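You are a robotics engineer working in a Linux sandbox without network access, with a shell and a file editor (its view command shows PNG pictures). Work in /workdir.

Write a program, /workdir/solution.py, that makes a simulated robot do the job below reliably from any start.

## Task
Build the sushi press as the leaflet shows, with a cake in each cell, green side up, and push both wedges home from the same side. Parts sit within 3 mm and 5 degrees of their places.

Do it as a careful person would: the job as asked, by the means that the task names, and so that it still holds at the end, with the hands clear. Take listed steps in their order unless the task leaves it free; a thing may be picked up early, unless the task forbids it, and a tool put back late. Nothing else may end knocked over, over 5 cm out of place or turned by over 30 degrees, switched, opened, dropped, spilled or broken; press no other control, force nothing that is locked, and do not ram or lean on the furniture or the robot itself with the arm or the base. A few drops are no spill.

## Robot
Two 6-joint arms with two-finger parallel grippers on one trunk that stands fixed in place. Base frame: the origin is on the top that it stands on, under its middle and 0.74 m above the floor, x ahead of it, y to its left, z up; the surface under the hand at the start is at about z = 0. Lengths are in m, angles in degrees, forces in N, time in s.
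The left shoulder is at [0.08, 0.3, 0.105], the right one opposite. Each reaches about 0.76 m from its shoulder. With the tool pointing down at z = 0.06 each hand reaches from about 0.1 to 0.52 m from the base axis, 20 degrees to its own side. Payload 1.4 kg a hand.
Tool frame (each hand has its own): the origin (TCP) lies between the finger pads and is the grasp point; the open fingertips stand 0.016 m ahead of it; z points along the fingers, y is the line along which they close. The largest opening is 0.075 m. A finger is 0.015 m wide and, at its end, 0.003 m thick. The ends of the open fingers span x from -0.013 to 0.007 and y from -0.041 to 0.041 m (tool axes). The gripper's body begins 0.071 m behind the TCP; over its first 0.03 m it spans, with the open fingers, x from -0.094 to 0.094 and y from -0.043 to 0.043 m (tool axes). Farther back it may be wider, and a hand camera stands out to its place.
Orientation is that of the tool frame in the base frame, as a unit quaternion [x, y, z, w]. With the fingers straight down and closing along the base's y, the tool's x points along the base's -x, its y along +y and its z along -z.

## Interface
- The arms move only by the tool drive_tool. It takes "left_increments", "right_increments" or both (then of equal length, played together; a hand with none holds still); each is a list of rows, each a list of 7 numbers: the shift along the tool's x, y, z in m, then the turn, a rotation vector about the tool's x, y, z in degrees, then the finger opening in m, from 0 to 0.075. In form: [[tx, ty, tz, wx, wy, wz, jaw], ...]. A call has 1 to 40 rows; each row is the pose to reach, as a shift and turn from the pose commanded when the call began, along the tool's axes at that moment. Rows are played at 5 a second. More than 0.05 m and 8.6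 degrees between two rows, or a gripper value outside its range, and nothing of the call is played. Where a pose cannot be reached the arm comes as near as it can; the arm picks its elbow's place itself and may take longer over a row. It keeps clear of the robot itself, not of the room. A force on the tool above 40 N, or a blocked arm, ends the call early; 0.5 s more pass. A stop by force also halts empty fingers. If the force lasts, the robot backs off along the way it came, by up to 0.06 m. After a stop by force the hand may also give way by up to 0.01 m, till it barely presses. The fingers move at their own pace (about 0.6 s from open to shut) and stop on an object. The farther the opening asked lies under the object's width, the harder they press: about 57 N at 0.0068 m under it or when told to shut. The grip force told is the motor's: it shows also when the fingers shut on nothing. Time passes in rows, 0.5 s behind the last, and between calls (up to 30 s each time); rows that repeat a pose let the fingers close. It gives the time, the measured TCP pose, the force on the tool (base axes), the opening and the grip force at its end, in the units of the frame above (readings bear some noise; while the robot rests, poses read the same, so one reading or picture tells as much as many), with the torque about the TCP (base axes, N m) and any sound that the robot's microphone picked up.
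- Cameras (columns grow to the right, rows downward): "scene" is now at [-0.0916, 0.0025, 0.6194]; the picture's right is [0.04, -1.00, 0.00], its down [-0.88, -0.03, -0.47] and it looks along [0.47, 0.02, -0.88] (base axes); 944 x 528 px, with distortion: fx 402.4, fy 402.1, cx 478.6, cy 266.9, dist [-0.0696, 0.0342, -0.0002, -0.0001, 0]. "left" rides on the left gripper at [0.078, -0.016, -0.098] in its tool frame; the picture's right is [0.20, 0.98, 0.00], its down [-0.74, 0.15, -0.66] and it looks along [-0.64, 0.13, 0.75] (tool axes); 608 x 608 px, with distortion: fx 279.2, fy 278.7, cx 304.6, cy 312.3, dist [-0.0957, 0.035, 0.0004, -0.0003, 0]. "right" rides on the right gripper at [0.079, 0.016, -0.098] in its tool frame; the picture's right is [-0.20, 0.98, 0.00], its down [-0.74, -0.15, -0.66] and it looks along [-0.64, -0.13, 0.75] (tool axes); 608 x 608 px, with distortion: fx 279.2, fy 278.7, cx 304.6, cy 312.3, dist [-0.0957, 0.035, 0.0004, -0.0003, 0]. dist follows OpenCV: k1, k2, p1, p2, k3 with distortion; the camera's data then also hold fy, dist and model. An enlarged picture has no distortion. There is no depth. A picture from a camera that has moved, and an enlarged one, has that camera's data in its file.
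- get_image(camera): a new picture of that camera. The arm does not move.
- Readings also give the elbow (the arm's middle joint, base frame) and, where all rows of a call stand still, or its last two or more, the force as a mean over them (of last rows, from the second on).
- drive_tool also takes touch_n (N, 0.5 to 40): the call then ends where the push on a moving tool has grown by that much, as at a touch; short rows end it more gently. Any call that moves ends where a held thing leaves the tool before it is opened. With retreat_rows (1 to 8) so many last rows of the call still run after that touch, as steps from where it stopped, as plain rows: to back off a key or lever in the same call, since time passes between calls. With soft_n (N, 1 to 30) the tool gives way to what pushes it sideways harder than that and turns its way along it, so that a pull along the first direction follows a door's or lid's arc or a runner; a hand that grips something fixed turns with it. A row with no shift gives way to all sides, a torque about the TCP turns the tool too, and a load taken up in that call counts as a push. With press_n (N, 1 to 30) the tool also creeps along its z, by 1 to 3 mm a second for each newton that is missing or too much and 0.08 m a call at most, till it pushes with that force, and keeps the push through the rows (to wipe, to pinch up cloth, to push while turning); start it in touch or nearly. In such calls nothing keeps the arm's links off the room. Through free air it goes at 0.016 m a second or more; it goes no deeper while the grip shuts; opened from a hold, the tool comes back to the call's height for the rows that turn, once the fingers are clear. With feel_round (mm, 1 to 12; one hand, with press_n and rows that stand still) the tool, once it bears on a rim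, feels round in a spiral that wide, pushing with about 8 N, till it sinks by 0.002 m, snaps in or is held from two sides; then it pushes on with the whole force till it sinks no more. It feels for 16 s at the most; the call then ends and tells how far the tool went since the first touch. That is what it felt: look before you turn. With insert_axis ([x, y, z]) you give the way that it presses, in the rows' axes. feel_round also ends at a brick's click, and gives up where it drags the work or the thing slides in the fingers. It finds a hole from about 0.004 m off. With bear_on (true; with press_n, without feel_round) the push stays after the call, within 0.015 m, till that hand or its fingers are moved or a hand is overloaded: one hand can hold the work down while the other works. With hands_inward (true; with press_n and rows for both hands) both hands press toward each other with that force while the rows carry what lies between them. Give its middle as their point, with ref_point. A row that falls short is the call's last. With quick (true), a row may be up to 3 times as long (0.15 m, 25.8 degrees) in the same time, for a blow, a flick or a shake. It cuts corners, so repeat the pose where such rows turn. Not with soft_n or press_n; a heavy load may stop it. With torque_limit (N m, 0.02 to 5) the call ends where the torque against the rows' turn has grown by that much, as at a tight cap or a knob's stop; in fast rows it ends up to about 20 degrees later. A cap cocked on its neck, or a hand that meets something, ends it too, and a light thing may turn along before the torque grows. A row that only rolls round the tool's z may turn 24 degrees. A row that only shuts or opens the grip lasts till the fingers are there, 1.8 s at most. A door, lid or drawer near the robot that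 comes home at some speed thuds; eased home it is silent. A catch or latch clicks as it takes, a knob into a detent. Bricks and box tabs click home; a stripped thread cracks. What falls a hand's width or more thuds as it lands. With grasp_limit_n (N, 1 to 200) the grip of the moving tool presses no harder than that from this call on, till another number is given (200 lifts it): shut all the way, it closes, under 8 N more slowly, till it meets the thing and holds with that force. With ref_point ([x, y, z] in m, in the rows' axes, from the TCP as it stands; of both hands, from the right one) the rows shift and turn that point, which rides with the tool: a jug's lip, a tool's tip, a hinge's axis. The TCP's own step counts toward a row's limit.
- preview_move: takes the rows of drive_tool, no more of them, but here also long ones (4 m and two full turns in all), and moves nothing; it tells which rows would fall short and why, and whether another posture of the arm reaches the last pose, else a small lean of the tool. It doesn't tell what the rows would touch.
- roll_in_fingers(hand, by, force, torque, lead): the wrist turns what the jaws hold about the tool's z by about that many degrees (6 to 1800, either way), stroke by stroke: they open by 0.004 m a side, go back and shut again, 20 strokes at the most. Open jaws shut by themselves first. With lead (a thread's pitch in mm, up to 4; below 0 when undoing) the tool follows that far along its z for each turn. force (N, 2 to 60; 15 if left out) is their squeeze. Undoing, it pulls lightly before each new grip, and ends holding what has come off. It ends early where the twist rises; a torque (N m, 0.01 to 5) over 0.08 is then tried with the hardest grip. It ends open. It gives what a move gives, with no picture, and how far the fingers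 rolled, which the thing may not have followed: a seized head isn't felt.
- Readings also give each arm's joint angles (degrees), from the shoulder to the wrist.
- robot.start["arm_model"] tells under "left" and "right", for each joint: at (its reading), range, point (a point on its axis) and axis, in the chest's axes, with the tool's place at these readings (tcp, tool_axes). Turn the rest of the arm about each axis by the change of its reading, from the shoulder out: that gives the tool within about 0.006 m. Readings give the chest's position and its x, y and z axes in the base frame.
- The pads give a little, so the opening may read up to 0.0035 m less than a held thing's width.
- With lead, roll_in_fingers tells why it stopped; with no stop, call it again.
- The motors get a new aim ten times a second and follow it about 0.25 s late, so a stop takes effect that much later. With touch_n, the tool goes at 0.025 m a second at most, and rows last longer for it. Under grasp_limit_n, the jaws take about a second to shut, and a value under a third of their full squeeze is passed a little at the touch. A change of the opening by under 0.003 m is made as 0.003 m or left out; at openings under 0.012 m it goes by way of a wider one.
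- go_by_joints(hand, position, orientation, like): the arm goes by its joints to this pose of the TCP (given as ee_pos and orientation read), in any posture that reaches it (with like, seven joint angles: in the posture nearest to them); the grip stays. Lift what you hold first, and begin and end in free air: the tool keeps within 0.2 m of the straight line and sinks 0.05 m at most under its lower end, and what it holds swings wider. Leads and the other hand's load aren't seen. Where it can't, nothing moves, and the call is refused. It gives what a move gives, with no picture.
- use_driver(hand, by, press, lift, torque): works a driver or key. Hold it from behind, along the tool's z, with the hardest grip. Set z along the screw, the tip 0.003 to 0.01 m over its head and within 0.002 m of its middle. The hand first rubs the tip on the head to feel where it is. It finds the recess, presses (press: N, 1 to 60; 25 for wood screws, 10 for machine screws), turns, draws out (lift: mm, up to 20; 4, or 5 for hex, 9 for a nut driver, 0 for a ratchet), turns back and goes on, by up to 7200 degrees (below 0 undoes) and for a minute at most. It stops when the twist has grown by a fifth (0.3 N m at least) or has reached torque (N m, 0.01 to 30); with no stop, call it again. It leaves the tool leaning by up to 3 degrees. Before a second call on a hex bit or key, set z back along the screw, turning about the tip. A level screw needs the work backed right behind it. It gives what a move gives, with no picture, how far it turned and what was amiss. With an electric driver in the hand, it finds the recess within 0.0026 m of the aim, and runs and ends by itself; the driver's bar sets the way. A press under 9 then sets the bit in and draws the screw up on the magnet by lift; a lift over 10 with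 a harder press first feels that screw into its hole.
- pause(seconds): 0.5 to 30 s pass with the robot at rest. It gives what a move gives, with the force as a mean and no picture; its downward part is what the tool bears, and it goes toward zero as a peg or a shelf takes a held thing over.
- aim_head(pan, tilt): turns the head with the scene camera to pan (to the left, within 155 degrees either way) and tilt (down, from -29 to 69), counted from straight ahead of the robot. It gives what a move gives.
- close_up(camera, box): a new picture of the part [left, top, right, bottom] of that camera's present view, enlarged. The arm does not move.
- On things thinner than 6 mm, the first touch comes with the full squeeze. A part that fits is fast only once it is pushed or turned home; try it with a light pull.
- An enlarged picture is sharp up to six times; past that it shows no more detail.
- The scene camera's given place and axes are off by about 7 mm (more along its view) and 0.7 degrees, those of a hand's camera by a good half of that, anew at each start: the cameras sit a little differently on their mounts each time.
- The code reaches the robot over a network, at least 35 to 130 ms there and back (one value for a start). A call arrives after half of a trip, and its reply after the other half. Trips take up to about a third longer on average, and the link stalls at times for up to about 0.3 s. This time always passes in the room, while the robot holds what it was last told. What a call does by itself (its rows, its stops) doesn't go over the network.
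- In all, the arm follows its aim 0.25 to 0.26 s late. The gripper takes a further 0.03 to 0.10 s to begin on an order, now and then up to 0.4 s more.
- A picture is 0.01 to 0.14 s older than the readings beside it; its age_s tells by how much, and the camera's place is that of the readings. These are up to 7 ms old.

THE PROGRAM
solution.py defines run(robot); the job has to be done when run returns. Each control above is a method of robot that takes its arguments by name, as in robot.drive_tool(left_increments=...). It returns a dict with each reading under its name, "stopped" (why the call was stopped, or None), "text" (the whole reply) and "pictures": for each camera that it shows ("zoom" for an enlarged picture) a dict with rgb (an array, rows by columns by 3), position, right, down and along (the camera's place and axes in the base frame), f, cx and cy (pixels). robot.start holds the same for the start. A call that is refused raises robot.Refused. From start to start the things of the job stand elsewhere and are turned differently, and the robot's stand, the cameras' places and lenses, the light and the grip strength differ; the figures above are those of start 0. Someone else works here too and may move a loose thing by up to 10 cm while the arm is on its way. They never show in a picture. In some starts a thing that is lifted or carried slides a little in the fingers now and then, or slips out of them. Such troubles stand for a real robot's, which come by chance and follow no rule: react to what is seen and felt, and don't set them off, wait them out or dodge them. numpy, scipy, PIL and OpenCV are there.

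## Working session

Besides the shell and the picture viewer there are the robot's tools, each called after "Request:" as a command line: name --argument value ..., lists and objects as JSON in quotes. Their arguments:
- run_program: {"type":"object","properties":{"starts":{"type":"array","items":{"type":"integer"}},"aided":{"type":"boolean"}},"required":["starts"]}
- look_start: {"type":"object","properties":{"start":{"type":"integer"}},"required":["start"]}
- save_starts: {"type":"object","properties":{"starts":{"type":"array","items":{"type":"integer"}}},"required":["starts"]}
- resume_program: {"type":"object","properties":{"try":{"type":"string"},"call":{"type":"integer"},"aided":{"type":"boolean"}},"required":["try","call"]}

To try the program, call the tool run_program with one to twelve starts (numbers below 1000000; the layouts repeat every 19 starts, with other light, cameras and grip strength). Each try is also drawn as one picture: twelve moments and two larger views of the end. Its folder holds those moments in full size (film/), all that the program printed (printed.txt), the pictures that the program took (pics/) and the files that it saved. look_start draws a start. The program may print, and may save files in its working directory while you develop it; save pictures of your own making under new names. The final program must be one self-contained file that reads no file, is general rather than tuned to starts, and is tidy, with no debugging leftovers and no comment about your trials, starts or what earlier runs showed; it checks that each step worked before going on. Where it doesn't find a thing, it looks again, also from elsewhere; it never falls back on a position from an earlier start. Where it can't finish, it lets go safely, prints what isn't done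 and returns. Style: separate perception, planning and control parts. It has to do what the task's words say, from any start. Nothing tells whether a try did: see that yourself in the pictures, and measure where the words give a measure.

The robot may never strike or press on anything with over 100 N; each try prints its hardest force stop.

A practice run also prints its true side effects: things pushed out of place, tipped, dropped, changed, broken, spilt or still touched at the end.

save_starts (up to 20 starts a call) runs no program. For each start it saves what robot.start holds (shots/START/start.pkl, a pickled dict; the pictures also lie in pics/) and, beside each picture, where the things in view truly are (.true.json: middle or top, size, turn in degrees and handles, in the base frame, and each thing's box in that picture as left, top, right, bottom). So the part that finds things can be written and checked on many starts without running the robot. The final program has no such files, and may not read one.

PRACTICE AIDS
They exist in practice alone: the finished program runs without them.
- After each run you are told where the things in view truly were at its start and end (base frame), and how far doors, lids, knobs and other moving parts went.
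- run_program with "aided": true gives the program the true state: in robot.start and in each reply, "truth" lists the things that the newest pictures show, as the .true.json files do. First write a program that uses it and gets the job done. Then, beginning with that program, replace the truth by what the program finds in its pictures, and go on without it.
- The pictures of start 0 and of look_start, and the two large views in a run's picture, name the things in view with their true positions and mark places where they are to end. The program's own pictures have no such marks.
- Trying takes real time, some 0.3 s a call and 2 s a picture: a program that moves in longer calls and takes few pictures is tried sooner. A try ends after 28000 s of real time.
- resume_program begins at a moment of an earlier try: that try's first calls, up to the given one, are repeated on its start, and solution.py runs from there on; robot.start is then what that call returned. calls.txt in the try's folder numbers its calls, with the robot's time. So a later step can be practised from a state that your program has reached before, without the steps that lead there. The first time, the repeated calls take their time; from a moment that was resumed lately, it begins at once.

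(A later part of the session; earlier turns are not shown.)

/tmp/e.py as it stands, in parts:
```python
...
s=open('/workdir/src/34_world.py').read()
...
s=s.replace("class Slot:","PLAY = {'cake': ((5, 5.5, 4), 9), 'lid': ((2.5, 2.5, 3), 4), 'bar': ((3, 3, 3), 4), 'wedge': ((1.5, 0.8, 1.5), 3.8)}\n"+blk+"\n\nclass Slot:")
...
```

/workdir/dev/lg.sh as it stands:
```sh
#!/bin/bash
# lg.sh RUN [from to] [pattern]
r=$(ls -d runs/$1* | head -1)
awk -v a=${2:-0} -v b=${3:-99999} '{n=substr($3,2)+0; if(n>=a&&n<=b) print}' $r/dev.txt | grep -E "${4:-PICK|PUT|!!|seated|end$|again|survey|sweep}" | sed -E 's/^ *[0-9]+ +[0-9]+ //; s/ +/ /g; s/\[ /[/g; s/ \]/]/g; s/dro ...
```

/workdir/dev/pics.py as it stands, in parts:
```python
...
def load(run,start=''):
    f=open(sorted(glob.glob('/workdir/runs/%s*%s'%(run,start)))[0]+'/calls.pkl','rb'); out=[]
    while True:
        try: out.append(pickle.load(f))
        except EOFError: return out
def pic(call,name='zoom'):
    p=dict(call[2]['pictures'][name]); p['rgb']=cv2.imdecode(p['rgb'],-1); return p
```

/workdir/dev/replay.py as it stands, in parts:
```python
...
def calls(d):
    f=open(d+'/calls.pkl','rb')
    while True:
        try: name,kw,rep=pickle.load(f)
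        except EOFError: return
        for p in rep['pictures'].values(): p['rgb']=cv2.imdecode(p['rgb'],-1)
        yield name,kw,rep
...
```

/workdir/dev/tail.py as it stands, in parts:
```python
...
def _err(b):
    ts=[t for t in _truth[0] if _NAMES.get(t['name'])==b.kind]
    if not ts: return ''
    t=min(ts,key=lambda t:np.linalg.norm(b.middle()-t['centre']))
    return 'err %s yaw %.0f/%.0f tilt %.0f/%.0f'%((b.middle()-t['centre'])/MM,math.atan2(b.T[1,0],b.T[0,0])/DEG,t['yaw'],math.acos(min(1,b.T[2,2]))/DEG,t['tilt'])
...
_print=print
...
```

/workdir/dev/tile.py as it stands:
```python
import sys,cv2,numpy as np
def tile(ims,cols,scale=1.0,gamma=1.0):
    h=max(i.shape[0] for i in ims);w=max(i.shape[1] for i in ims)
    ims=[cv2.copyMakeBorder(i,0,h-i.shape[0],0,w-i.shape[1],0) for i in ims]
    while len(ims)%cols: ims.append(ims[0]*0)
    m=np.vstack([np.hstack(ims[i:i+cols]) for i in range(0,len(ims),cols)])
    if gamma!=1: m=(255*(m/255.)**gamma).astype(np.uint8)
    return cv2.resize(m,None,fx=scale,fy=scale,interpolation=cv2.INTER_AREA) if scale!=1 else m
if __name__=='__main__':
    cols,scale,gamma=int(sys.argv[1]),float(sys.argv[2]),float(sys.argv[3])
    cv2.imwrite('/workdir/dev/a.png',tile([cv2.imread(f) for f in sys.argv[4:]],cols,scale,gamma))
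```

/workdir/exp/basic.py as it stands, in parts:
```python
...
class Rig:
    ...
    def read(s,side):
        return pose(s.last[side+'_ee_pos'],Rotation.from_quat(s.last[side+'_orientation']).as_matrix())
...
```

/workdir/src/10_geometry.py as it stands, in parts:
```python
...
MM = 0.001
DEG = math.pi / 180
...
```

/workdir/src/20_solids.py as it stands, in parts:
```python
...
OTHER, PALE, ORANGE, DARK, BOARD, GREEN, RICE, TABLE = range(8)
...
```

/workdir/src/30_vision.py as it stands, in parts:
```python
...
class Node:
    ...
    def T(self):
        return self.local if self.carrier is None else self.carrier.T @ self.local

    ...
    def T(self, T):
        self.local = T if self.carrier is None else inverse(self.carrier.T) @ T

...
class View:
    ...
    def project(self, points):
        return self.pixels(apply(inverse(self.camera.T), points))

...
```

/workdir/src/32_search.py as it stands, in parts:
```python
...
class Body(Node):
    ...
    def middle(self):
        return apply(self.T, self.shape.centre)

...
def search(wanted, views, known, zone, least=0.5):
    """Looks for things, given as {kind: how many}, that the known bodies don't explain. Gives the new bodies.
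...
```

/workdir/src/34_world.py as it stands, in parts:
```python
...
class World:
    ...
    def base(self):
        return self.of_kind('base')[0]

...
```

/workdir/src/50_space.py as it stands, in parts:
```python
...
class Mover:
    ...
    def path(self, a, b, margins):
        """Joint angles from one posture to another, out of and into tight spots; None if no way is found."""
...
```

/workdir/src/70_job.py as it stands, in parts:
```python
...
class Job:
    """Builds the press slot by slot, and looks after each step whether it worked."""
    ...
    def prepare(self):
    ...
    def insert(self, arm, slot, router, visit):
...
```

```bash
cd /workdir && cat src/32_search.py; cat dev/off.py; W=110 dev/lg.sh 026_start4 10 10 "." ; W=110 dev/lg.sh 026_start2 10 10 "."
```

```text
# ======================================================================================
# Perception: searching pictures for things
# ======================================================================================
MAIN_MATERIAL = {'base': PALE, 'mould board': BOARD, 'cake board': BOARD, 'cake': GREEN, 'bar': ORANGE, 'wedge': DARK}
SEARCH_ROUNDS = (('base',), ('mould board', 'cake board'), ('long wall', 'lid', 'bar', 'cake'),
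                 ('end wall', 'divider'), ('wedge',))
BOARDS = SEARCH_ROUNDS[1]


class Body(Node):
    """A thing on the table, with the poses in which it was set down and the grips (tool poses) that failed on it."""
    rested, failed_grips = (), ()

    def __init__(self, kind, T):
        super().__init__(T, SHAPES[kind])
        self.kind, self.agreement, self.quality = kind, 0.0, 0.0

    def middle(self):
        return apply(self.T, self.shape.centre)

    def corners(self):
        return apply(self.T, self.shape.corners)

    def level_spread(self, shifts, turns):
        """A covariance with deviations along and round the world's axes, at the thing's middle."""
        return spread(shifts, turns, inverse(self.T) @ pose(self.middle()))


class Ground:
    """The height of what is known to stand on the table."""

    def __init__(self, bodies):
        self.bodies = list(bodies)

    def height(self, spots):
        spots = np.c_[np.asarray(spots)[:, :2], np.zeros(len(spots))]
        eye, heights = np.r_[spots[:, :2].mean(0), 100.0], np.zeros(len(spots))
        for body in self.bodies:
            heights = np.maximum(heights, eye[2] * (1 - body.shape.entry(body.T, eye, spots)[0]))
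        return heights

    def lift(self, body, eye):
        """Draws a body toward the eye till it no longer sinks into the ground; False if there was no need."""
        points, toward = apply(body.T, body.shape.face_points), (eye - body.middle()) / (eye - body.middle())[2]
        for rise in np.arange(14) * MM:
            raised = points + rise * toward
            if (self.height(raised) - raised[:, 2] > 1.5 * MM).mean() < 0.02:
                body.T = moved(body.T, (rise + MM * (rise > 0)) * toward)
                return rise > 0
        return False

    def resting_prior(self, body, slack, twist):
        """Keeps a body flat on what is under it, unless that is uneven. Slack (mm) and twist (degrees) are level play."""
        middle, up = body.middle(), body.T[:3, np.abs(body.T[2, :3]).argmax()]
        lean = skew(up * np.sign(up[2])) @ Z
        level = pose(middle, rotation(lean)) @ pose(-middle) @ body.T
        corners = apply(level, body.shape.corners)
        bottom = corners[:, 2].min()
        feet = corners[corners[:, 2] < bottom + 3 * MM]
        heights = self.height(np.vstack([middle, feet + 0.08 * (middle - feet)]))
        if np.ptp(heights) < 2 * MM and np.linalg.norm(lean) < 7 * DEG and abs(heights[0] - bottom) < 12 * MM:
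            play = 3 if body.kind == 'wedge' else 0.5
            return Prior(body, body.level_spread((slack, slack, 0.6), (play, play, twist)), moved(level, (heights[0] - bottom) * Z))
        play = min(8.0, 0.3 / body.shape.radius)
        return Prior(body, body.level_spread((slack + 1, slack + 1, 4), (play, play, twist)))


class Evidence:
    """How each pixel of a view speaks for or against a material; what is explained already says nothing."""

    def __init__(self, view, known):
        self.view = view
        self.free = ~view.covered([b for b in known if b.kind not in BOARDS], 2 * MM)
        self.free[[0, -1]], self.free[:, [0, -1]] = False, False
        self.within, self.beside = (np.vstack(np.moveaxis(layers, -1, 0) * self.free)
                                    for layers in ((view.chances + view.likeness) / 2 - 0.5, 0.5 - view.chances))

    def score(self, shape, turns, spots, margin, detail):
        """For poses given as rotations and positions: how well the colours fit inside the outline and just beyond it."""
        view, camera, height = self.view, self.view.camera.T, len(self.free)
        turns, spots = camera[:3, :3].T @ turns, apply(inverse(camera), spots)
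        eyes = np.float32(-(spots[:, None] @ turns)[:, 0])
        lens = np.array([[view.focal[0], 0, view.middle[0]], [0, view.focal[1], view.middle[1]], [0, 0, 2]])
        turns, spots = np.float32(lens @ turns), np.float32(spots @ lens.T)

        def facing(points, normals):
            return eyes @ np.float32(normals.T) - np.float32((points * normals).sum(1))

        def mean(layers, points, materials, weights):
            u, v, w = (spots[:, k, None] + turns[..., k, :] @ np.float32(points.T) for k in range(3))
            values = cv2.remap(layers, u / w, np.clip(v / w, 0, height - 1) + np.float32(materials * height), cv2.INTER_NEAREST)
            return np.einsum('ij,ij->i', values, weights) / (weights.sum(1) + 1e-9)
        points, normals = shape.face_points[:detail], shape.face_normals[:detail]
        inside = mean(self.within, points, shape.face_materials[:detail], np.maximum(facing(points, normals), 0))
        rim = np.nonzero(shape.convex)[0]
        rim = rim[::max(1, round(0.8 * len(rim) / detail))]
        points, normals = shape.points[rim], shape.normals[rim]
        outline = np.float32(facing(points, normals[:, 0]) * facing(points, normals[:, 1]) < 0)
        outward = normals.sum(1) / np.linalg.norm(normals.sum(1), axis=1, keepdims=True)
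        return inside + mean(self.beside, points + margin * outward, shape.flank_materials[rim, 0], outline)

    def seeds(self, kind, height, ground, zone, spacing, sharper):
        """Spots of the zone where a thing's middle, at that height, would show near pixels of its colour."""
        view = self.view
        coloured = (view.chances[..., MAIN_MATERIAL.get(kind, PALE)] > 0.5) & self.free
        coloured = cv2.morphologyEx(coloured.astype(np.uint8), cv2.MORPH_OPEN, np.ones((2, 2), np.uint8))
        grid = np.stack(np.meshgrid(*[np.arange(low, high, spacing) for low, high in zone], [0.0]), -1).reshape(-1, 3)
        grid = grid[view.inside(view.project(grid + height * Z), -60)]
        for other in sharper:
            grid = grid[~other.inside(other.project(grid + height * Z), 50)]
        if not len(grid) or not coloured.any():
            return grid[:0]
        grid[:, 2] = ground.height(grid)
        away = cv2.distanceTransform(1 - coloured, cv2.DIST_L2, 3)[..., None] * 2
        pixels, depth = view.project(grid + height * Z), np.linalg.norm(grid - view.camera.T[:3, 3], axis=1)
        reach = {'base': 12, 'cake': 8, 'mould board': 30, 'cake board': 30}.get(kind, 3) * MM
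        return grid[view.inside(pixels) & (view.look_up(away, pixels, 0) * depth / view.focal[0] < reach)][:30000]

    def sightings(self, kind, ground, zone, most, sharper):
        """The poses that the colours suggest where no sharper view shows, each with its score."""
        shape, rng, found = SHAPES[kind], np.random.default_rng(0), []
        spacing = 15 * MM if kind in BOARDS else 10 * MM if kind == 'base' else 5.5 * MM
        margin, step = 0.6 * spacing, min(15 * DEG, 2 * spacing / shape.radius)
        for rest, turns in RESTS.get(kind, [(UPRIGHT, 0)]):
            T = lying(kind, rest)
            coloured = apply(T, shape.face_points[shape.face_materials == MAIN_MATERIAL.get(kind, PALE)])
            seeds = self.seeds(kind, np.median(coloured[:, 2]), ground, zone, spacing, sharper)
            if not len(seeds):
                continue
            yaws = np.arange(0, math.pi if kind != 'wedge' and abs(rest[2, 2]) > 0.9 else 2 * math.pi, step)
            scores = np.array([self.score(shape, P[:3, :3], seeds + P[:3, 3], margin, 64)
                               for P in (turn(Z, yaw) @ T for yaw in yaws)])
            for _ in range(most):
                i, j = np.unravel_index(scores.argmax(), scores.shape)
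                if scores[i, j] < 0.2:
                    break
                spot, yaw = seeds[j], yaws[i]
                for width, slip in ((0.6, 0), (0.15, 0.3), (0.25, 0)):
                    spots = spot + rng.normal(size=(120, 3)) * width * spacing * np.array([1, 1, 0])
                    spots += np.outer(rng.normal(size=120) * slip * shape.radius, (math.cos(yaw), math.sin(yaw), 0))
                    angles = yaw + rng.normal(size=120) * width * step
                    spins = Rotation.from_rotvec(np.outer(angles, Z)).as_matrix()
                    tried = self.score(shape, spins @ T[:3, :3], spots + spins @ T[:3, 3], 0.6 * margin, 150)
                    spot, yaw = spots[tried.argmax()], angles[tried.argmax()]
                for quarter in range(2 if kind == 'cake' else 1):
                    found.append((float(tried.max()) - 0.03 * (turns > 0), kind, lying(kind, rest, spot, yaw + quarter * 90 * DEG)))
                alike = np.abs(np.angle(np.exp(2j * math.pi * (yaws - yaws[i]) / (yaws[-1] + step)))) < 50 * DEG
                alike |= kind == 'cake'
                scores[np.ix_(alike, np.linalg.norm(seeds - seeds[j], axis=1) < 0.45 * shape.radius)] = -1
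        return found


def overlap(a, b):
    """Whether two bodies claim the same space."""
    def inside(one, other):
        points = apply(inverse(other.T) @ one.T, one.shape.face_points)
        return ((points > other.shape.low - 2 * MM) & (points < other.shape.high + 2 * MM)).all(1).mean()
    return max(inside(a, b), inside(b, a)) > 0.25


def search(wanted, views, known, zone, least=0.5):
    """Looks for things, given as {kind: how many}, that the known bodies don't explain. Gives the new bodies.

    The last view is the widest; large things are sighted in that one alone, small ones in the first that shows them.
    """
    ground, sightings = Ground(b for b in known if b.kind in ('base',) + BOARDS or b.carrier in known), []
    for number, view in enumerate(views if wanted else ()):
        evidence = Evidence(view, known)
        for kind, count in wanted.items():
            large = SHAPES[kind].radius > 75 * MM
            if not large or view is views[-1]:
                sightings += evidence.sightings(kind, ground, zone, count + 3, [] if large else views[:number])
    tried, fitted = [], []

    def worth_trying(score, body):
        rivals = [(s, other) for s, other in tried if overlap(body, other)]
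        twin = any(other.kind == body.kind and np.less(distance(body.T, other.T @ flip), (10 * MM, 20 * DEG)).all()
                   for _, other in rivals for flip in symmetries(body.kind))
        if rivals:
            return not twin and len(rivals) < 6 and score > rivals[0][0] - 0.2
        return sum(b.kind == body.kind and b.quality > least + 0.12 for b in best_of(fitted, wanted)) < wanted[body.kind]
    waiting = [(score, Body(kind, T)) for score, kind, T in sorted(sightings, key=lambda s: -s[0]) if score > 0.3]
    for score, body in waiting * 2:
        if body.agreement or not worth_trying(score, body):
            continue
        tried.append((score, Body(body.kind, body.T)))
        for _ in range(2):
            prior = ground.resting_prior(body, 2 + 0.02 * body.shape.radius / MM, min(6.0, 0.25 / body.shape.radius))
            body.agreement, number, _ = locate([(view, body) for view in views], known + [body], prior, 2)
            if body.agreement < 0.3 or not ground.lift(body, views[0].camera.T[:3, 3]):
                break
        body.quality = (0.75 * body.agreement + 0.25 * score) * number / (number + 8)
        if body.quality > least:
            fitted.append(body)
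    return best_of(fitted, wanted)


def best_of(bodies, wanted):
    chosen = []
    for body in sorted(bodies, key=lambda b: -b.quality):
        if sum(b.kind == body.kind for b in chosen) < wanted[body.kind] and not any(overlap(body, b) for b in chosen):
            chosen.append(body)
    return chosen


def symmetries(kind):
    return [np.eye(4)] if kind == 'wedge' else [np.eye(4), turn(Z, math.pi)]


# offline access to the snapshots of a run with the present code
import sys,os,glob,pickle; sys.path.insert(0,'/workdir')
os.environ['REPLAY']='1'; os.makedirs('/tmp/off',exist_ok=True); os.system('rm -rf /tmp/off/ov'); os.chdir('/tmp/off')
for f in sorted(glob.glob('/workdir/src/*.py'))+['/workdir/dev/tail.py']: exec(compile(open(f).read(),f,'exec'))
from dev.pics import *; from dev.tile import tile
_SNAP[0]=False; _log=sys.stdout
class Fake:
    def __init__(s,calls): s.calls=calls
    def close_up(s,**kw):
        _n[0]+=1; c=s.calls[_n[0]-s.first]; assert c[0]=='close_up',c[0]
        return dict(c[2],pictures={'zoom':pic(c)})
    class Refused(Exception): pass
def states(run,tags,pick=lambda n:True,start=''):
    d=sorted(glob.glob('/workdir/runs/%s*%s'%(run,start)))[0]; calls=load(run,start); fake=Fake(calls); sn=_snaps(d)
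    fake.first=sn[0][0] if calls[0][2]['time_s']>0 else 0
    for n,tag,data in sn:
        if tag in tags.split() and pick(n):
            job,extra,truth=_unsnap(data,fake); _job[0]=job; _truth[0]=truth; _n[0]=n-(tag in('fit_held','fit_press'))
            yield n,tag,job,extra
def show(files,cols=4,scale=.62): cv2.imwrite('/workdir/dev/a.png',tile([cv2.imread(f) for f in files],cols,scale))
#10 survey: missing {'cake': 2} cam [-0.9 -3.5 -9.5 -0.6 -0.2 0.]
#10 base q0.66 [386.4 1.2 70.2] tilt 0 err [4.4 1.2 0.2] yaw -92/-92 tilt 0/0
#10 mould board q0.66 [377.2 295.4 4.] tilt 0 
#10 cake board q0.56 [371.4 -291.5 4.] tilt 0 
#10 leaflet q0.00 [643.1 18.2 129.2] tilt 0 
#10 bar q0.77 [372.2 -399.5 14.8] tilt 0 err [7.2 0.5 -0.2] yaw 0/0 tilt 0/0
#10 long wall q0.69 [335.3 297.7 29.7] tilt 0 err [3.3 0.7 -0.3] yaw 87/-93 tilt 0/0
#10 lid q0.65 [349.5 -253.7 26.8] tilt 0 err [6.5 0.3 -0.2] yaw 90/-90 tilt 0/0
#10 cake q0.58 [239.1 -471.8 14.8] tilt 0 err [8.1 -0.8 -0.2] yaw -109/-109 tilt 0/0
#10 long wall q0.56 [277.4 300.6 29.9] tilt 180 err [3.4 0.6 -0.1] yaw 87/-93 tilt 180/0
#10 end wall q0.77 [445.4 491.4 18.9] tilt 0 err [2.4 1.4 -0.1] yaw 146/-34 tilt 0/0
#10 divider q0.72 [433.8 262.7 26.5] tilt 0 err [3.8 1.7 -0.5] yaw 177/-3 tilt 0/0
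#10 end wall q0.72 [476.5 186.7 27.] tilt 180 err [3.5 0.7 -0.] yaw 23/-157 tilt 180/0
#10 divider q0.69 [436.9 322.7 26.4] tilt 0 err [3.9 1.7 -0.6] yaw 177/-3 tilt 0/0
#10 wedge q0.72 [170.4 -152.7 10.] tilt 1 err [5.4 0.3 -0.] yaw 62/61 tilt 1/0
#10 wedge q0.69 [502.6 -259.3 19.6] tilt 1 err [4.6 2.7 1.6] yaw 65/64 tilt 1/0
#10 survey: missing {'cake board': 1, 'lid': 1, 'bar': 1, 'cake': 1} cam [0. -1. -4. 0.4 -0.3 0.2]
#10 base q0.63 [317.4 -83.3 70.2] tilt 0 err [-7.6 6.7 0.2] yaw -90/-90 tilt 0/0
#10 mould board q0.70 [305.2 218.6 4.] tilt 0 
#10 leaflet q0.00 [559.4 -81.5 134.2] tilt 1 
#10 long wall q0.73 [263.2 218.1 30.] tilt 0 err [-9.8 6.1 0.] yaw 91/-90 tilt 0/0
#10 cake q0.60 [289.3 -477.1 15.] tilt 0 err [0.3 1.9 -8.] yaw 140/139 tilt 0/0
#10 cake q0.59 [382.6 -274.3 14.9] tilt 0 err [-0.4 4.7 -8.1] yaw 102/102 tilt 0/0
#10 long wall q0.54 [205.1 217.5 30.5] tilt 180 err [-9.9 5.5 0.5] yaw 90/-90 tilt 180/0
#10 end wall q0.78 [188.4 14. 19.1] tilt 0 err [-8.6 6. 0.1] yaw 144/-36 tilt 0/0
#10 end wall q0.78 [493.5 241.6 19.] tilt 0 err [-10.5 7.6 -0.] yaw 84/-97 tilt 0/0
#10 divider q0.74 [364. 189.3 26.1] tilt 1 err [-9. 7.3 -0.9] yaw 0/0 tilt 1/0
#10 divider q0.74 [363.4 249.3 26.3] tilt 0 err [-9.6 7.3 -0.7] yaw 0/0 tilt 0/0
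#10 wedge q0.72 [204.6 -121.8 10.] tilt 1 err [-7.4 6.2 0.] yaw 9/8 tilt 1/0
#10 wedge q0.61 [364.9 -477.3 10.] tilt 2 err [-0.1 2.7 -8.] yaw 95/94 tilt 2/0
```

```bash
cd /workdir && python3 dev/tile.py 2 0.8 1 $(ls runs/026_start2/ov/010_*survey.jpg | tail -1) $(ls runs/026_start4/ov/010_*survey.jpg | tail -1) $(ls runs/026_start2/ov/010_*survey.jpg | head -1) $(ls runs/026_start4/ov/010_*survey.jpg | head -1)
```

```text
(no output)
```

View /workdir/dev/a.png

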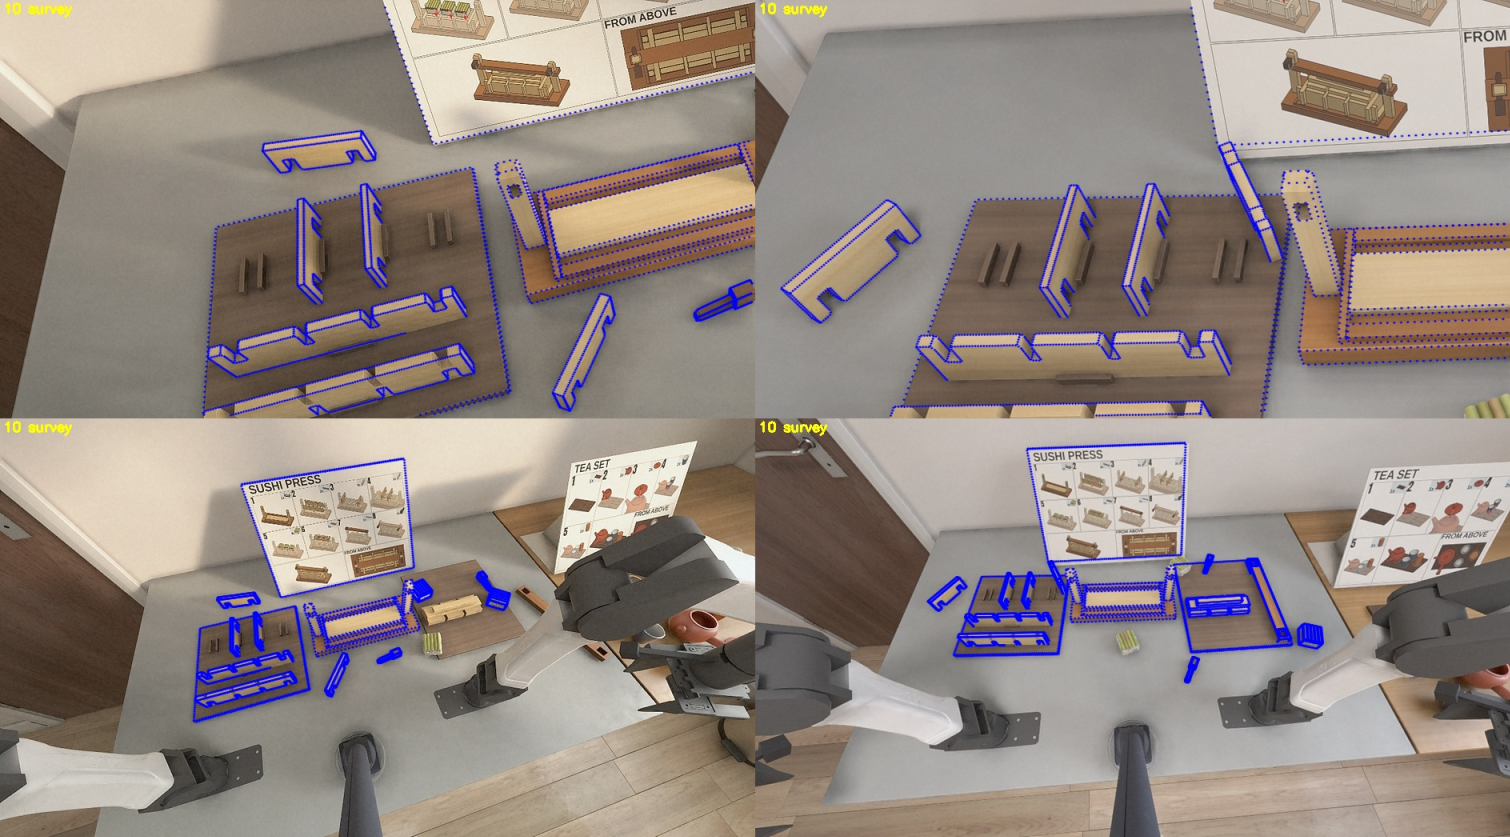

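```bash
cd /workdir && cat dev/pics.py dev/replay.py | head -50; cat > dev/sv.py <<'EOF'
# offline survey on the recorded first pictures of runs
from dev.off import *
class Play:
    class Refused(Exception): pass
    def __init__(s,calls):
        s.calls=calls; s.i=0; c=calls[0]; s.start=dict(c[2],pictures={k:dict(p,rgb=cv2.imdecode(p['rgb'],1)) for k,p in c[2]['pictures'].items()})
    def __getattr__(s,name):
        def f(**kw):
            s.i+=1; c=s.calls[s.i]; assert c[0]==name,(c[0],name); _n[0]=s.i
            for t in c[2].get('truth') or []: _all[(t['name'],tuple(t['centre']))]=t
            _truth[0]=list(_all.values())
            return dict(c[2],pictures={'zoom':pic(c)}) if name=='close_up' else c[2]
        return f
_all={}
def first_calls(d,n=14):
    f=open(d+'/calls.pkl','rb'); return [pickle.load(f) for _ in range(n)]
def surveyed(d):
    _all.clear(); job=Job(Play(first_calls(d))); job.sweep=lambda *a:None; job.prepare(); return job
EOF
cat > /tmp/t.py <<'EOF'
import sys; sys.path.insert(0,'/workdir')
import dev.sv as S; from dev.sv import *; import dev.off as O
O._log=open('/dev/null','w')
_loc=O.locate
src=open('/workdir/src/32_search.py').read()
i=src.index('def search(');j=src.index('def best_of')
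exec(src[i:j].replace("        if body.quality > least:","        _print('  %-11s s%.2f a%.2f n%d q%.2f'%(body.kind,score,body.agreement,number,body.quality),(body.middle()/MM).round(),'tilt %.0f'%(math.acos(min(1,body.T[2,2]))/DEG),_err(body))\n        if body.quality > least:"),O.__dict__)
for d in sys.argv[1:]: job=surveyed('/workdir/runs/'+d)
EOF
python3 /tmp/t.py 026_start2 026_start4 | grep -E "cake|lid|bar|long" | sed -E 's/ +/ /g'
```

```text
# load(run) -> {call: (kw, rep)} with pictures decoded lazily
import glob,pickle,cv2
def load(run,start=''):
    f=open(sorted(glob.glob('/workdir/runs/%s*%s'%(run,start)))[0]+'/calls.pkl','rb'); out=[]
    while True:
        try: out.append(pickle.load(f))
        except EOFError: return out
def pic(call,name='zoom'):
    p=dict(call[2]['pictures'][name]); p['rgb']=cv2.imdecode(p['rgb'],-1); return p
# replays a logged try offline with the present code, till the calls diverge:  python3 dev/replay.py runs/NNN [loose]
import sys,os,glob,pickle
os.environ['REPLAY']='1'
d=os.path.abspath(glob.glob(sys.argv[1]+'*')[0]); os.makedirs('/tmp/replay',exist_ok=True); os.system('rm -rf /tmp/replay/*'); os.chdir('/tmp/replay')
for f in sorted(glob.glob('/workdir/src/*.py'))+['/workdir/dev/tail.py']: exec(compile(open(f).read(),f,'exec'))
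def calls(d):
    f=open(d+'/calls.pkl','rb')
    while True:
        try: name,kw,rep=pickle.load(f)
        except EOFError: return
        for p in rep['pictures'].values(): p['rgb']=cv2.imdecode(p['rgb'],-1)
        yield name,kw,rep
class End(BaseException): pass
class Replay:
    class Refused(Exception): pass
    def __init__(s): s.it=calls(d); s.start=next(s.it)[2]
    def __getattr__(s,name):
        def f(**kw):
            n,k,rep=next(s.it,(None,None,None))
            if n!=name or set(k)!=set(kw) or _n[0]>=int(os.environ.get('STOP',1e9)): L('diverged',n,name); raise End
            return rep
        return f
if __name__=='__main__':
    try: run(Replay())
    except End: passTraceback (most recent call last):
  File "/tmp/t.py", line 8, in <module>
    for d in sys.argv[1:]: job=surveyed('/workdir/runs/'+d)
                               ~~~~~~~~^^^^^^^^^^^^^^^^^^^^
  File "/workdir/dev/sv.py", line 18, in surveyed
    _all.clear(); job=Job(Play(first_calls(d))); job.sweep=lambda *a:None; job.prepare(); return job
                                                                           ~~~~~~~~~~~^^
  File "/workdir/src/70_job.py", line 63, in prepare
    arm.follow([arm.q, FOLDED, PARKED[arm.side]])
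    ~~~~~~~~~~^^^^^^^^^^^^^^^^^^^^^^^^^^^^^^^^^^^
  File "/workdir/src/60_arms.py", line 107, in follow
    stopped = self.drive(leg)
  File "/workdir/src/60_arms.py", line 94, in drive
    stopped = self.rig.call('drive_tool', **{f'{self.side}_increments': rows}, **options)['stopped']
              ~~~~~~~~~~~~~^^^^^^^^^^^^^^^^^^^^^^^^^^^^^^^^^^^^^^^^^^^^^^^^^^^^^^^^^^^^^^
  File "/workdir/src/60_arms.py", line 21, in call
    reply = getattr(self.robot, control)(**arguments)
  File "/workdir/dev/sv.py", line 9, in f
    s.i+=1; c=s.calls[s.i]; assert c[0]==name,(c[0],name); _n[0]=s.i
                                                           ^^
NameError: name '_n' is not defined
```

```bash
cd /workdir && sed -i "s#^from dev.off import \*#exec(open('/workdir/dev/off.py').read())#" dev/sv.py && cat > /tmp/t.py <<'EOF'
exec(open('/workdir/dev/sv.py').read())
_log=open('/dev/null','w')
src=open('/workdir/src/32_search.py').read()
i=src.index('def search(');j=src.index('def best_of')
exec(src[i:j].replace("        if body.quality > least:","        _print('  %-11s s%.2f a%.2f n%d q%.2f'%(body.kind,score,body.agreement,number,body.quality),(body.middle()/MM).round(),'tilt %.0f'%(math.acos(min(1,body.T[2,2]))/DEG),_err(body))\n        if body.quality > least:"))
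for d in sys.argv[1:]: job=surveyed('/workdir/runs/'+d); _print('white',job.eyes.whites)
EOF
python3 /tmp/t.py 026_start2 026_start4 | grep -E "cake|lid|bar|long|white" | sed -E 's/ +/ /g'
```

```text
 cake board s0.63 a0.54 n786 q0.55 [304. 237. 4.] tilt 1 err [-15.5 613. -0. ] yaw -179/-90 tilt 1/0
 cake board s0.54 a0.57 n801 q0.56 [325. 217. 4.] tilt 1 err [ 5.8 592.9 0.3] yaw 90/-90 tilt 1/0
 cake board s0.48 a0.18 n723 q0.25 [ 136. -394. 4.] tilt 0 err [-183.3 -17.9 -0. ] yaw 1/-90 tilt 0/0
 long wall s0.63 a0.77 n1554 q0.73 [264. 218. 30.] tilt 0 err [-9.1 6.3 0.1] yaw 91/-90 tilt 0/0
 long wall s0.59 a0.25 n1497 q0.33 [281. 225. 13.] tilt 90 err [ 8.2 13. -16.9] yaw 90/-90 tilt 90/0
 long wall s0.57 a0.20 n1187 q0.29 [222. 218. 13.] tilt 90 err [ 6.6 6.1 -17. ] yaw 90/-90 tilt 90/0
 lid s0.57 a0.18 n2595 q0.28 [271. 226. 27.] tilt 0 err [-25. 564.2 0. ] yaw 90/-90 tilt 0/0
 lid s0.55 a0.11 n2486 q0.22 [206. 217. 27.] tilt 0 err [-89.5 554.9 -0. ] yaw 90/-90 tilt 0/0
 long wall s0.55 a0.21 n1452 q0.30 [269. 239. 13.] tilt 90 err [ -4.4 26.8 -17.1] yaw -90/-90 tilt 90/0
 lid s0.55 a0.16 n2541 q0.26 [271. 171. 27.] tilt 0 err [-25. 509. -0.] yaw 90/-90 tilt 0/0
 long wall s0.54 a0.23 n1230 q0.31 [207. 245. 13.] tilt 90 err [ -7.9 32.8 -17.1] yaw -89/-90 tilt 90/0
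 long wall s0.50 a0.35 n1550 q0.39 [206. 195. 30.] tilt 0 err [ -8.8 -17.2 -0.1] yaw 90/-90 tilt 0/0
 cake s0.49 a0.64 n758 q0.60 [ 290. -478. 15.] tilt 0 err [ 1.3 0.9 -8. ] yaw 140/139 tilt 0/0
 cake s0.49 a0.24 n904 q0.30 [ 294. -477. 15.] tilt 0 err [ 4.8 1.7 -8.2] yaw -132/139 tilt 0/0
 long wall s0.49 a0.57 n1347 q0.55 [264. 218. 30.] tilt 180 err [-9.1 6.3 0.1] yaw 91/-90 tilt 180/0
 long wall s0.46 a0.25 n923 q0.30 [414. 190. 32.] tilt 5 err [140.8 -22. 1.7] yaw 3/-90 tilt 5/0
 long wall s0.45 a0.57 n1259 q0.54 [206. 218. 30.] tilt 180 err [-9. 5.8 0.1] yaw 91/-90 tilt 180/0
 lid s0.43 a0.12 n1672 q0.20 [496. 227. 19.] tilt 0 err [200.5 565. -8.1] yaw 68/-90 tilt 0/0
 cake s0.42 a0.36 n954 q0.37 [ 198. -228. 22.] tilt 90 err [-9.1 13.5 0. ] yaw -78/70 tilt 90/16
 cake s0.42 a0.15 n924 q0.22 [ 195. -229. 22.] tilt 90 err [-11.6 13.1 -0. ] yaw -44/70 tilt 90/16
 long wall s0.42 a0.14 n1256 q0.21 [281. 193. 30.] tilt 180 err [ 8.1 -19.4 0.1] yaw 175/-90 tilt 180/0
 lid s0.41 a0.18 n1959 q0.23 [218. 164. 27.] tilt 180 err [-77.7 502.1 0.3] yaw 90/-90 tilt 180/0
 long wall s0.41 a0.15 n1139 q0.21 [276. 246. 30.] tilt 180 err [ 2.9 33.7 -0.1] yaw 179/-90 tilt 180/0
 lid s0.40 a0.16 n1284 q0.22 [483. 233. 27.] tilt 90 err [187. 570.8 -0. ] yaw 84/-90 tilt 90/0
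 cake s0.39 a0.16 n676 q0.21 [ 204. -189. 15.] tilt 180 err [-3. 53.4 -7.2] yaw 71/70 tilt 180/16
 cake s0.39 a0.20 n539 q0.24 [ 207. -184. 15.] tilt 180 err [ 0.4 58.1 -7.2] yaw 147/70 tilt 180/16
 cake s0.39 a0.47 n717 q0.44 [ 299. -484. 22.] tilt 90 err [10. -5.3 -1.1] yaw -127/139 tilt 90/0
 cake s0.39 a0.10 n608 q0.17 [ 298. -490. 22.] tilt 90 err [ 9. -10.7 -0.9] yaw 128/139 tilt 90/0
 cake s0.39 a0.34 n690 q0.35 [ 297. -470. 24.] tilt 91 err [8.1 9.2 1.3] yaw 138/139 tilt 91/0
 cake s0.39 a0.15 n1000 q0.21 [ 293. -474. 24.] tilt 90 err [4.1 4.5 1.3] yaw -134/139 tilt 90/0
 lid s0.38 a0.11 n1394 q0.18 [510. 234. 20.] tilt 131 err [213.8 572.1 -7. ] yaw 89/-90 tilt 131/0
 lid s0.38 a0.40 n2089 q0.39 [ 295. -334. 18.] tilt 128 err [-0.8 3.9 -8.8] yaw 89/-90 tilt 128/0
 bar s0.37 a0.18 n1019 q0.23 [ 541. -692. 7.] tilt 0 err [359. -77.1 -0.2] yaw 0/-163 tilt 0/0
 cake s0.36 a0.24 n763 q0.27 [ 199. -240. 22.] tilt 90 err [-7.7 1.7 -0. ] yaw 72/70 tilt 90/16
 cake s0.36 a0.19 n783 q0.23 [ 198. -237. 22.] tilt 90 err [-9.3 5.1 -0.1] yaw -179/70 tilt 90/16
 cake s0.35 a0.18 n471 q0.22 [ 322. -524. 15.] tilt 180 err [ 32.8 -45.2 -8.1] yaw 117/139 tilt 180/0
 cake s0.35 a0.16 n488 q0.21 [ 322. -529. 15.] tilt 180 err [ 33. -50.4 -7.9] yaw -153/139 tilt 180/0
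 long wall s0.34 a0.25 n870 q0.27 [413. 247. 29.] tilt 176 err [139.8 35.3 -1.4] yaw -179/-90 tilt 176/0
 cake s0.34 a0.40 n781 q0.38 [ 205. -237. 15.] tilt 0 err [-1.9 4.7 -6.9] yaw 79/70 tilt 0/16
 cake s0.34 a0.27 n1101 q0.29 [ 202. -236. 15.] tilt 0 err [-4.9 5.6 -7.5] yaw 165/70 tilt 0/16
 cake s0.34 a0.04 n804 q0.12 [ 181. -180. 24.] tilt 90 err [-26.1 62.3 2.3] yaw 121/70 tilt 90/16
 cake s0.34 a0.04 n960 q0.11 [ 179. -179. 24.] tilt 90 err [-27.8 63.1 2.3] yaw -144/70 tilt 90/16
 long wall s0.34 a0.07 n1419 q0.13 [210. 172. 111.] tilt 90 err [ -4.5 -39.7 81. ] yaw -40/-90 tilt 90/0
 long wall s0.33 a0.16 n1322 q0.20 [208. 136. 111.] tilt 89 err [ -6.6 -76. 81. ] yaw 102/-90 tilt 89/0
 cake s0.31 a0.12 n677 q0.16 [ 271. -505. 15.] tilt 180 err [-18.1 -26.2 -8. ] yaw -12/139 tilt 180/0
 cake s0.31 a0.10 n679 q0.15 [ 269. -505. 15.] tilt 180 err [-20.4 -25.8 -8. ] yaw 83/139 tilt 180/0
 cake s0.31 a0.69 n670 q0.59 [ 384. -275. 15.] tilt 0 err [ 0.6 4.1 -8.1] yaw 103/102 tilt 0/0
 cake s0.31 a0.26 n653 q0.27 [ 383. -276. 15.] tilt 0 err [ 0.5 3.1 -8.3] yaw -157/102 tilt 0/0
 cake s0.31 a0.07 n606 q0.13 [ 148. -238. 24.] tilt 90 err [-58.7 4. 2.2] yaw 21/70 tilt 90/16
 cake s0.31 a0.05 n656 q0.12 [ 143. -245. 24.] tilt 90 err [-64.4 -3.5 2.3] yaw 118/70 tilt 90/16
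 cake s0.31 a0.06 n582 q0.12 [ 296. -540. 15.] tilt 180 err [ 6.7 -61.2 -8.1] yaw 65/139 tilt 180/0
 cake s0.31 a0.06 n552 q0.12 [ 301. -534. 15.] tilt 180 err [ 12. -55.2 -8.2] yaw 161/139 tilt 180/0
 cake s0.31 a0.18 n452 q0.21 [ 324. -533. 15.] tilt 180 err [ 35.3 -54.5 -8.3] yaw 124/139 tilt 180/0
 cake s0.31 a0.17 n446 q0.20 [ 323. -536. 15.] tilt 180 err [ 34.1 -57.2 -8.2] yaw -147/139 tilt 180/0
 bar s0.30 a0.13 n904 q0.17 [ 607. -689. 15.] tilt 90 err [425.5 -73.7 8. ] yaw 1/-163 tilt 90/0
white {'scene': [array([115. , 110.3, 100.5], dtype=float32)]}
 cake board s0.61 a0.52 n595 q0.53 [379. 272. 4.] tilt 0 err [ 14.3 564. -0.3] yaw 177/-90 tilt 0/0
 cake board s0.51 a0.58 n695 q0.56 [ 374. -294. 5.] tilt 1 err [ 9. -1.6 0.6] yaw 90/-90 tilt 1/0
 cake board s0.44 a0.15 n607 q0.22 [ 363. -272. 4.] tilt 1 err [-2.5 20.4 -0. ] yaw 101/-90 tilt 1/0
 cake board s0.41 a0.03 n574 q0.12 [ 348. -325. 2.] tilt 0 err [-17.3 -33. -2. ] yaw 131/-90 tilt 0/0
 bar s0.74 a0.79 n1284 q0.77 [ 373. -395. 15.] tilt 0 err [ 8.1 4.7 -0.1] yaw -0/0 tilt 0/0
 bar s0.63 a0.40 n1150 q0.45 [ 364. -392. 23.] tilt 90 err [-1.1 7.5 8. ] yaw 180/0 tilt 90/0
 bar s0.60 a0.39 n1273 q0.44 [ 345. -388. 28.] tilt 97 err [-20.1 11.9 12.7] yaw -0/0 tilt 97/0
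 bar s0.59 a0.38 n976 q0.43 [ 329. -393. 22.] tilt 92 err [-36.2 7.1 7. ] yaw 0/0 tilt 92/0
 long wall s0.59 a0.19 n1138 q0.29 [296. 302. 13.] tilt 90 err [ 22.5 2.3 -17. ] yaw 86/-93 tilt 90/0
 long wall s0.56 a0.26 n1362 q0.33 [356. 289. 13.] tilt 90 err [ 24.4 -8. -17. ] yaw 87/-93 tilt 90/0
 long wall s0.56 a0.27 n1051 q0.34 [287. 330. 13.] tilt 90 err [ 13.5 29.8 -17.2] yaw -94/-93 tilt 90/0
 lid s0.55 a0.69 n2133 q0.65 [ 351. -251. 27.] tilt 1 err [ 8.2 3.3 -0.4] yaw 90/-90 tilt 1/0
 long wall s0.54 a0.75 n1467 q0.69 [340. 300. 30.] tilt 0 err [7.6 2.7 0.1] yaw 87/-93 tilt 0/0
 long wall s0.54 a0.38 n1213 q0.42 [280. 279. 30.] tilt 0 err [ 6.2 -20.7 0. ] yaw 87/-93 tilt 0/0
 lid s0.53 a0.32 n1645 q0.37 [ 335. -249. 27.] tilt 179 err [-7.8 5.2 -0.1] yaw 90/-90 tilt 179/0
 lid s0.52 a0.16 n2053 q0.25 [275. 262. 27.] tilt 0 err [-68.4 516.3 -0. ] yaw 87/-90 tilt 0/0
 long wall s0.52 a0.22 n1478 q0.29 [357. 299. 13.] tilt 90 err [ 25.2 2.2 -16.9] yaw -93/-93 tilt 90/0
 long wall s0.52 a0.55 n1356 q0.54 [340. 300. 30.] tilt 179 err [7.6 2.7 0.1] yaw 87/-93 tilt 179/0
 long wall s0.50 a0.59 n1054 q0.56 [282. 303. 30.] tilt 179 err [7.6 2.7 0.1] yaw 87/-93 tilt 179/0
 lid s0.50 a0.19 n1718 q0.27 [347. 293. 35.] tilt 90 err [ 4. 547.3 8.1] yaw 87/-90 tilt 90/0
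 lid s0.45 a0.40 n1759 q0.41 [ 351. -250. 25.] tilt 129 err [ 7.8 4.3 -1.8] yaw 90/-90 tilt 129/0
 cake s0.45 a0.08 n628 q0.17 [220. 20. 24.] tilt 90 err [-29.9 24.4 9.4] yaw 75/-73 tilt 90/0
 cake s0.45 a0.05 n626 q0.15 [219. 18. 24.] tilt 90 err [-30.7 22.4 9.4] yaw 168/-73 tilt 90/0
 lid s0.44 a0.21 n2317 q0.27 [345. 275. 27.] tilt 0 err [ 2.4 528.8 -0. ] yaw 87/-90 tilt 0/0
 cake s0.44 a0.27 n862 q0.31 [255. 3. 22.] tilt 90 err [5.5 7.3 7.1] yaw -36/-73 tilt 90/0
 cake s0.44 a0.19 n807 q0.25 [256. -1. 22.] tilt 90 err [6.4 3.2 7.1] yaw -71/-73 tilt 90/0
 cake s0.43 a0.17 n618 q0.23 [ 239. -463. 15.] tilt 0 err [ 8. 7.9 -0.2] yaw 145/-109 tilt 0/0
 cake s0.43 a0.63 n916 q0.58 [ 240. -466. 15.] tilt 0 err [ 8.7 5.1 -0.2] yaw -109/-109 tilt 0/0
 long wall s0.43 a0.16 n1177 q0.23 [457. 513. 5.] tilt 90 err [124.5 216. -25. ] yaw -33/-93 tilt 90/0
 lid s0.42 a0.25 n1501 q0.29 [273. 296. 35.] tilt 90 err [-70.2 550.3 8.1] yaw 87/-90 tilt 90/0
 cake s0.42 a0.19 n690 q0.25 [260. -6. 22.] tilt 89 err [ 9.6 -1.7 6.9] yaw -82/-73 tilt 89/0
 cake s0.42 a0.24 n673 q0.28 [261. -3. 22.] tilt 90 err [10.9 1.4 7. ] yaw -75/-73 tilt 90/0
 long wall s0.42 a0.14 n1076 q0.21 [356. 269. 30.] tilt 180 err [ 23.6 -28. 0.1] yaw 176/-93 tilt 180/0
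 long wall s0.41 a0.15 n988 q0.21 [357. 326. 30.] tilt 180 err [24.7 28.6 -0.1] yaw 176/-93 tilt 180/0
 lid s0.41 a0.06 n1499 q0.15 [445. 502. 19.] tilt 180 err [101.8 756. -8. ] yaw 150/-90 tilt 180/0
 cake s0.40 a0.23 n1167 q0.27 [279. 10. 22.] tilt 90 err [29.3 14.5 7.2] yaw -89/-73 tilt 90/0
 cake s0.40 a0.12 n1210 q0.19 [280. 5. 22.] tilt 90 err [30. 9.3 7.2] yaw -88/-73 tilt 90/0
 cake s0.38 a0.06 n563 q0.13 [209. 26. 24.] tilt 90 err [-40.6 29.9 9.3] yaw 123/-73 tilt 90/0
 cake s0.38 a0.04 n954 q0.12 [214. 22. 24.] tilt 90 err [-36.3 26.5 9.4] yaw -140/-73 tilt 90/0
 cake s0.38 a0.25 n408 q0.28 [ 536. -239. 26.] tilt 170 err [ 40.5 -62.3 2.6] yaw 67/125 tilt 170/0
 cake s0.38 a0.24 n444 q0.27 [ 534. -236. 27.] tilt 166 err [ 39.3 -59.3 3.8] yaw 159/125 tilt 166/0
 cake s0.37 a0.04 n445 q0.12 [221. -27. 15.] tilt 180 err [-29.5 -23.2 -0.2] yaw 90/-73 tilt 180/0
 cake s0.37 a0.05 n404 q0.13 [218. -27. 15.] tilt 180 err [-32.4 -22.8 -0.3] yaw 179/-73 tilt 180/0
 cake s0.37 a0.04 n584 q0.12 [214. 16. 15.] tilt 180 err [-36.4 20.4 -0.2] yaw 161/-73 tilt 180/0
 cake s0.37 a0.05 n565 q0.13 [211. 14. 15.] tilt 180 err [-38.8 18. -0.3] yaw -109/-73 tilt 180/0
 cake s0.37 a0.26 n708 q0.28 [ 248. -444. 14.] tilt 9 err [16.6 27. -1.1] yaw 63/-109 tilt 9/0
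 cake s0.37 a0.10 n564 q0.17 [ 248. -441. 12.] tilt 3 err [16.9 29.7 -3.4] yaw 153/-109 tilt 3/0
 cake s0.37 a0.16 n434 q0.21 [ 216. -440. 15.] tilt 180 err [-15. 30.6 0.1] yaw 145/-109 tilt 180/0
 cake s0.37 a0.13 n474 q0.19 [ 214. -443. 15.] tilt 180 err [-17.5 27.7 0.1] yaw -117/-109 tilt 180/0
 cake s0.36 a0.04 n509 q0.12 [243. -38. 15.] tilt 180 err [ -7.4 -33.7 -0.1] yaw 134/-73 tilt 180/0
 cake s0.36 a0.04 n521 q0.12 [241. -42. 15.] tilt 180 err [ -8.7 -38.4 -0.1] yaw -138/-73 tilt 180/0
 cake s0.36 a0.08 n593 q0.15 [260. 50. 24.] tilt 90 err [10.4 53.7 9.3] yaw 129/-73 tilt 90/0
 cake s0.36 a0.07 n727 q0.14 [262. 48. 24.] tilt 90 err [12. 52. 9.3] yaw -134/-73 tilt 90/0
 long wall s0.36 a0.36 n934 q0.35 [438. 176. 111.] tilt 90 err [ 105.8 -121.3 80.6] yaw -63/-93 tilt 90/0
 long wall s0.35 a0.40 n850 q0.39 [461. 180. 30.] tilt 3 err [ 129. -116.9 -0.1] yaw 22/-93 tilt 3/0
 cake s0.35 a0.08 n618 q0.14 [ 231. -486. 15.] tilt 0 err [ 0.3 -15.1 -0.2] yaw 140/-109 tilt 0/0
 cake s0.35 a0.14 n676 q0.19 [ 232. -484. 15.] tilt 0 err [ 1.3 -13.5 -0.3] yaw -130/-109 tilt 0/0
 cake s0.35 a0.10 n512 q0.16 [259. 52. 15.] tilt 180 err [ 9.5 56.4 -0.1] yaw 73/-73 tilt 180/0
 cake s0.35 a0.10 n478 q0.16 [257. 53. 15.] tilt 180 err [ 6.8 57.1 -0.2] yaw 163/-73 tilt 180/0
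 long wall s0.35 a0.14 n979 q0.19 [414. 322. 30.] tilt 0 err [82.4 24.9 -0.1] yaw 3/-93 tilt 0/0
 cake s0.34 a0.04 n366 q0.11 [ 284. -518. 15.] tilt 180 err [ 52.7 -46.5 -0.2] yaw 125/-109 tilt 180/0
 cake s0.34 a0.06 n417 q0.13 [ 286. -518. 15.] tilt 180 err [ 54.7 -47.3 -0.1] yaw -142/-109 tilt 180/0
 long wall s0.34 a0.48 n910 q0.44 [507. 199. 33.] tilt 176 err [175.4 -97.9 2.7] yaw 22/-93 tilt 176/0
 long wall s0.34 a0.39 n908 q0.37 [427. 171. 112.] tilt 90 err [ 95.1 -126.2 81.9] yaw -67/-93 tilt 90/0
 cake s0.34 a0.05 n352 q0.12 [ 276. -523. 15.] tilt 180 err [ 44.7 -52.4 0.1] yaw 127/-109 tilt 180/0
 cake s0.34 a0.07 n416 q0.13 [ 278. -524. 15.] tilt 180 err [ 47. -52.6 0.1] yaw -144/-109 tilt 180/0
 cake s0.33 a0.13 n502 q0.18 [281. 47. 15.] tilt 180 err [30.9 51.5 -0.2] yaw 86/-73 tilt 180/0
 cake s0.33 a0.10 n576 q0.15 [282. 47. 15.] tilt 180 err [31.6 50.9 -0.1] yaw 170/-73 tilt 180/0
 cake s0.32 a0.04 n532 q0.11 [ 574. -231. 15.] tilt 180 err [ 78.9 -54.2 -8.2] yaw 110/125 tilt 180/0
 cake s0.32 a0.06 n454 q0.12 [ 575. -221. 15.] tilt 180 err [ 79.8 -44.4 -8.3] yaw -167/125 tilt 180/0
 cake s0.31 a0.16 n382 q0.19 [ 217. -428. 20.] tilt 91 err [-14.3 43. 5. ] yaw 31/-109 tilt 91/0
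 cake s0.31 a0.13 n594 q0.18 [ 216. -430. 23.] tilt 67 err [-14.9 40.9 8.4] yaw 119/-109 tilt 67/0
 cake s0.31 a0.09 n552 q0.14 [ 510. -147. 20.] tilt 2 err [15. 30. -2.7] yaw 172/125 tilt 2/0
 cake s0.31 a0.10 n650 q0.15 [ 504. -155. 14.] tilt 8 err [ 8.8 21.7 -9.3] yaw -97/125 tilt 8/0
 long wall s0.31 a0.31 n932 q0.31 [360. 144. 101.] tilt 87 err [ 27.6 -153.2 70.8] yaw -109/-93 tilt 87/0
 cake s0.31 a0.08 n635 q0.13 [279. 1. 22.] tilt 90 err [29.1 5.1 7.1] yaw -125/-73 tilt 90/0
 long wall s0.31 a0.31 n859 q0.31 [357. 143. 103.] tilt 91 err [ 25.5 -153.5 72.6] yaw -93/-93 tilt 91/0
 cake s0.30 a0.03 n584 q0.10 [ 300. -487. 15.] tilt 180 err [ 68.6 -16.4 -0. ] yaw 142/-109 tilt 180/0
 cake s0.30 a0.04 n542 q0.10 [ 297. -486. 15.] tilt 180 err [ 66. -15. -0.2] yaw -132/-109 tilt 180/0
 cake s0.30 a0.05 n679 q0.11 [314. -24. 14.] tilt 176 err [ 64.3 -20. -1.4] yaw 138/-73 tilt 176/0
 cake s0.30 a0.08 n697 q0.13 [313. -25. 14.] tilt 175 err [ 63.3 -21.1 -1.3] yaw -137/-73 tilt 175/0
 cake s0.30 a0.08 n1132 q0.13 [300. -14. 24.] tilt 90 err [49.6 -9.8 9.4] yaw -171/-73 tilt 90/0
 cake s0.30 a0.13 n1363 q0.17 [298. -14. 24.] tilt 90 err [ 48. -10.5 9.3] yaw -91/-73 tilt 90/0
white {'scene': [array([141.9, 139.7, 137.4], dtype=float32)]}
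```

```bash
cd /workdir && cat > /tmp/t.py <<'EOF'
exec(open('/workdir/dev/sv.py').read())
_log=open('/dev/null','w')
search_=search
def search(wanted,*a): return search_(wanted,*a) if 'base' in wanted else []
PAL=np.zeros((8,3),np.uint8)
for m,c in ((OTHER,(255,0,255)),(PALE,(120,220,255)),(ORANGE,(0,120,255)),(DARK,(0,0,120)),(BOARD,(60,90,110)),(GREEN,(0,200,0)),(RICE,(255,255,255)),(TABLE,(130,130,130))): PAL[m]=c
ims=[]
for d in ('026_start2','026_start4'):
    job=surveyed('/workdir/runs/'+d)
    for t in _truth[0]:
        if 'cake' in t['name'] and 'board' not in t['name']:
            c=np.array(t['centre'])+job.world.base.middle()-[x for x in _truth[0] if 'base' in x['name']][0]['centre']
            v=max(_views[-4:],key=lambda v:np.min(np.r_[v.project(c),v.size-v.project(c)])); u=np.clip(v.project(c).astype(int),64,v.size-66)//2*2
            a=v.rgb[u[1]-64:u[1]+64,u[0]-64:u[0]+64,::-1]; b=np.uint8(v.chances[u[1]//2-32:u[1]//2+32,u[0]//2-32:u[0]//2+32]@PAL)
            ims.append(np.vstack([cv2.resize(x,(240,240),interpolation=cv2.INTER_NEAREST) for x in (a,b)]))
cv2.imwrite('/workdir/dev/a.png',np.hstack(ims))
EOF
python3 /tmp/t.py
```

```text
(no output)
```

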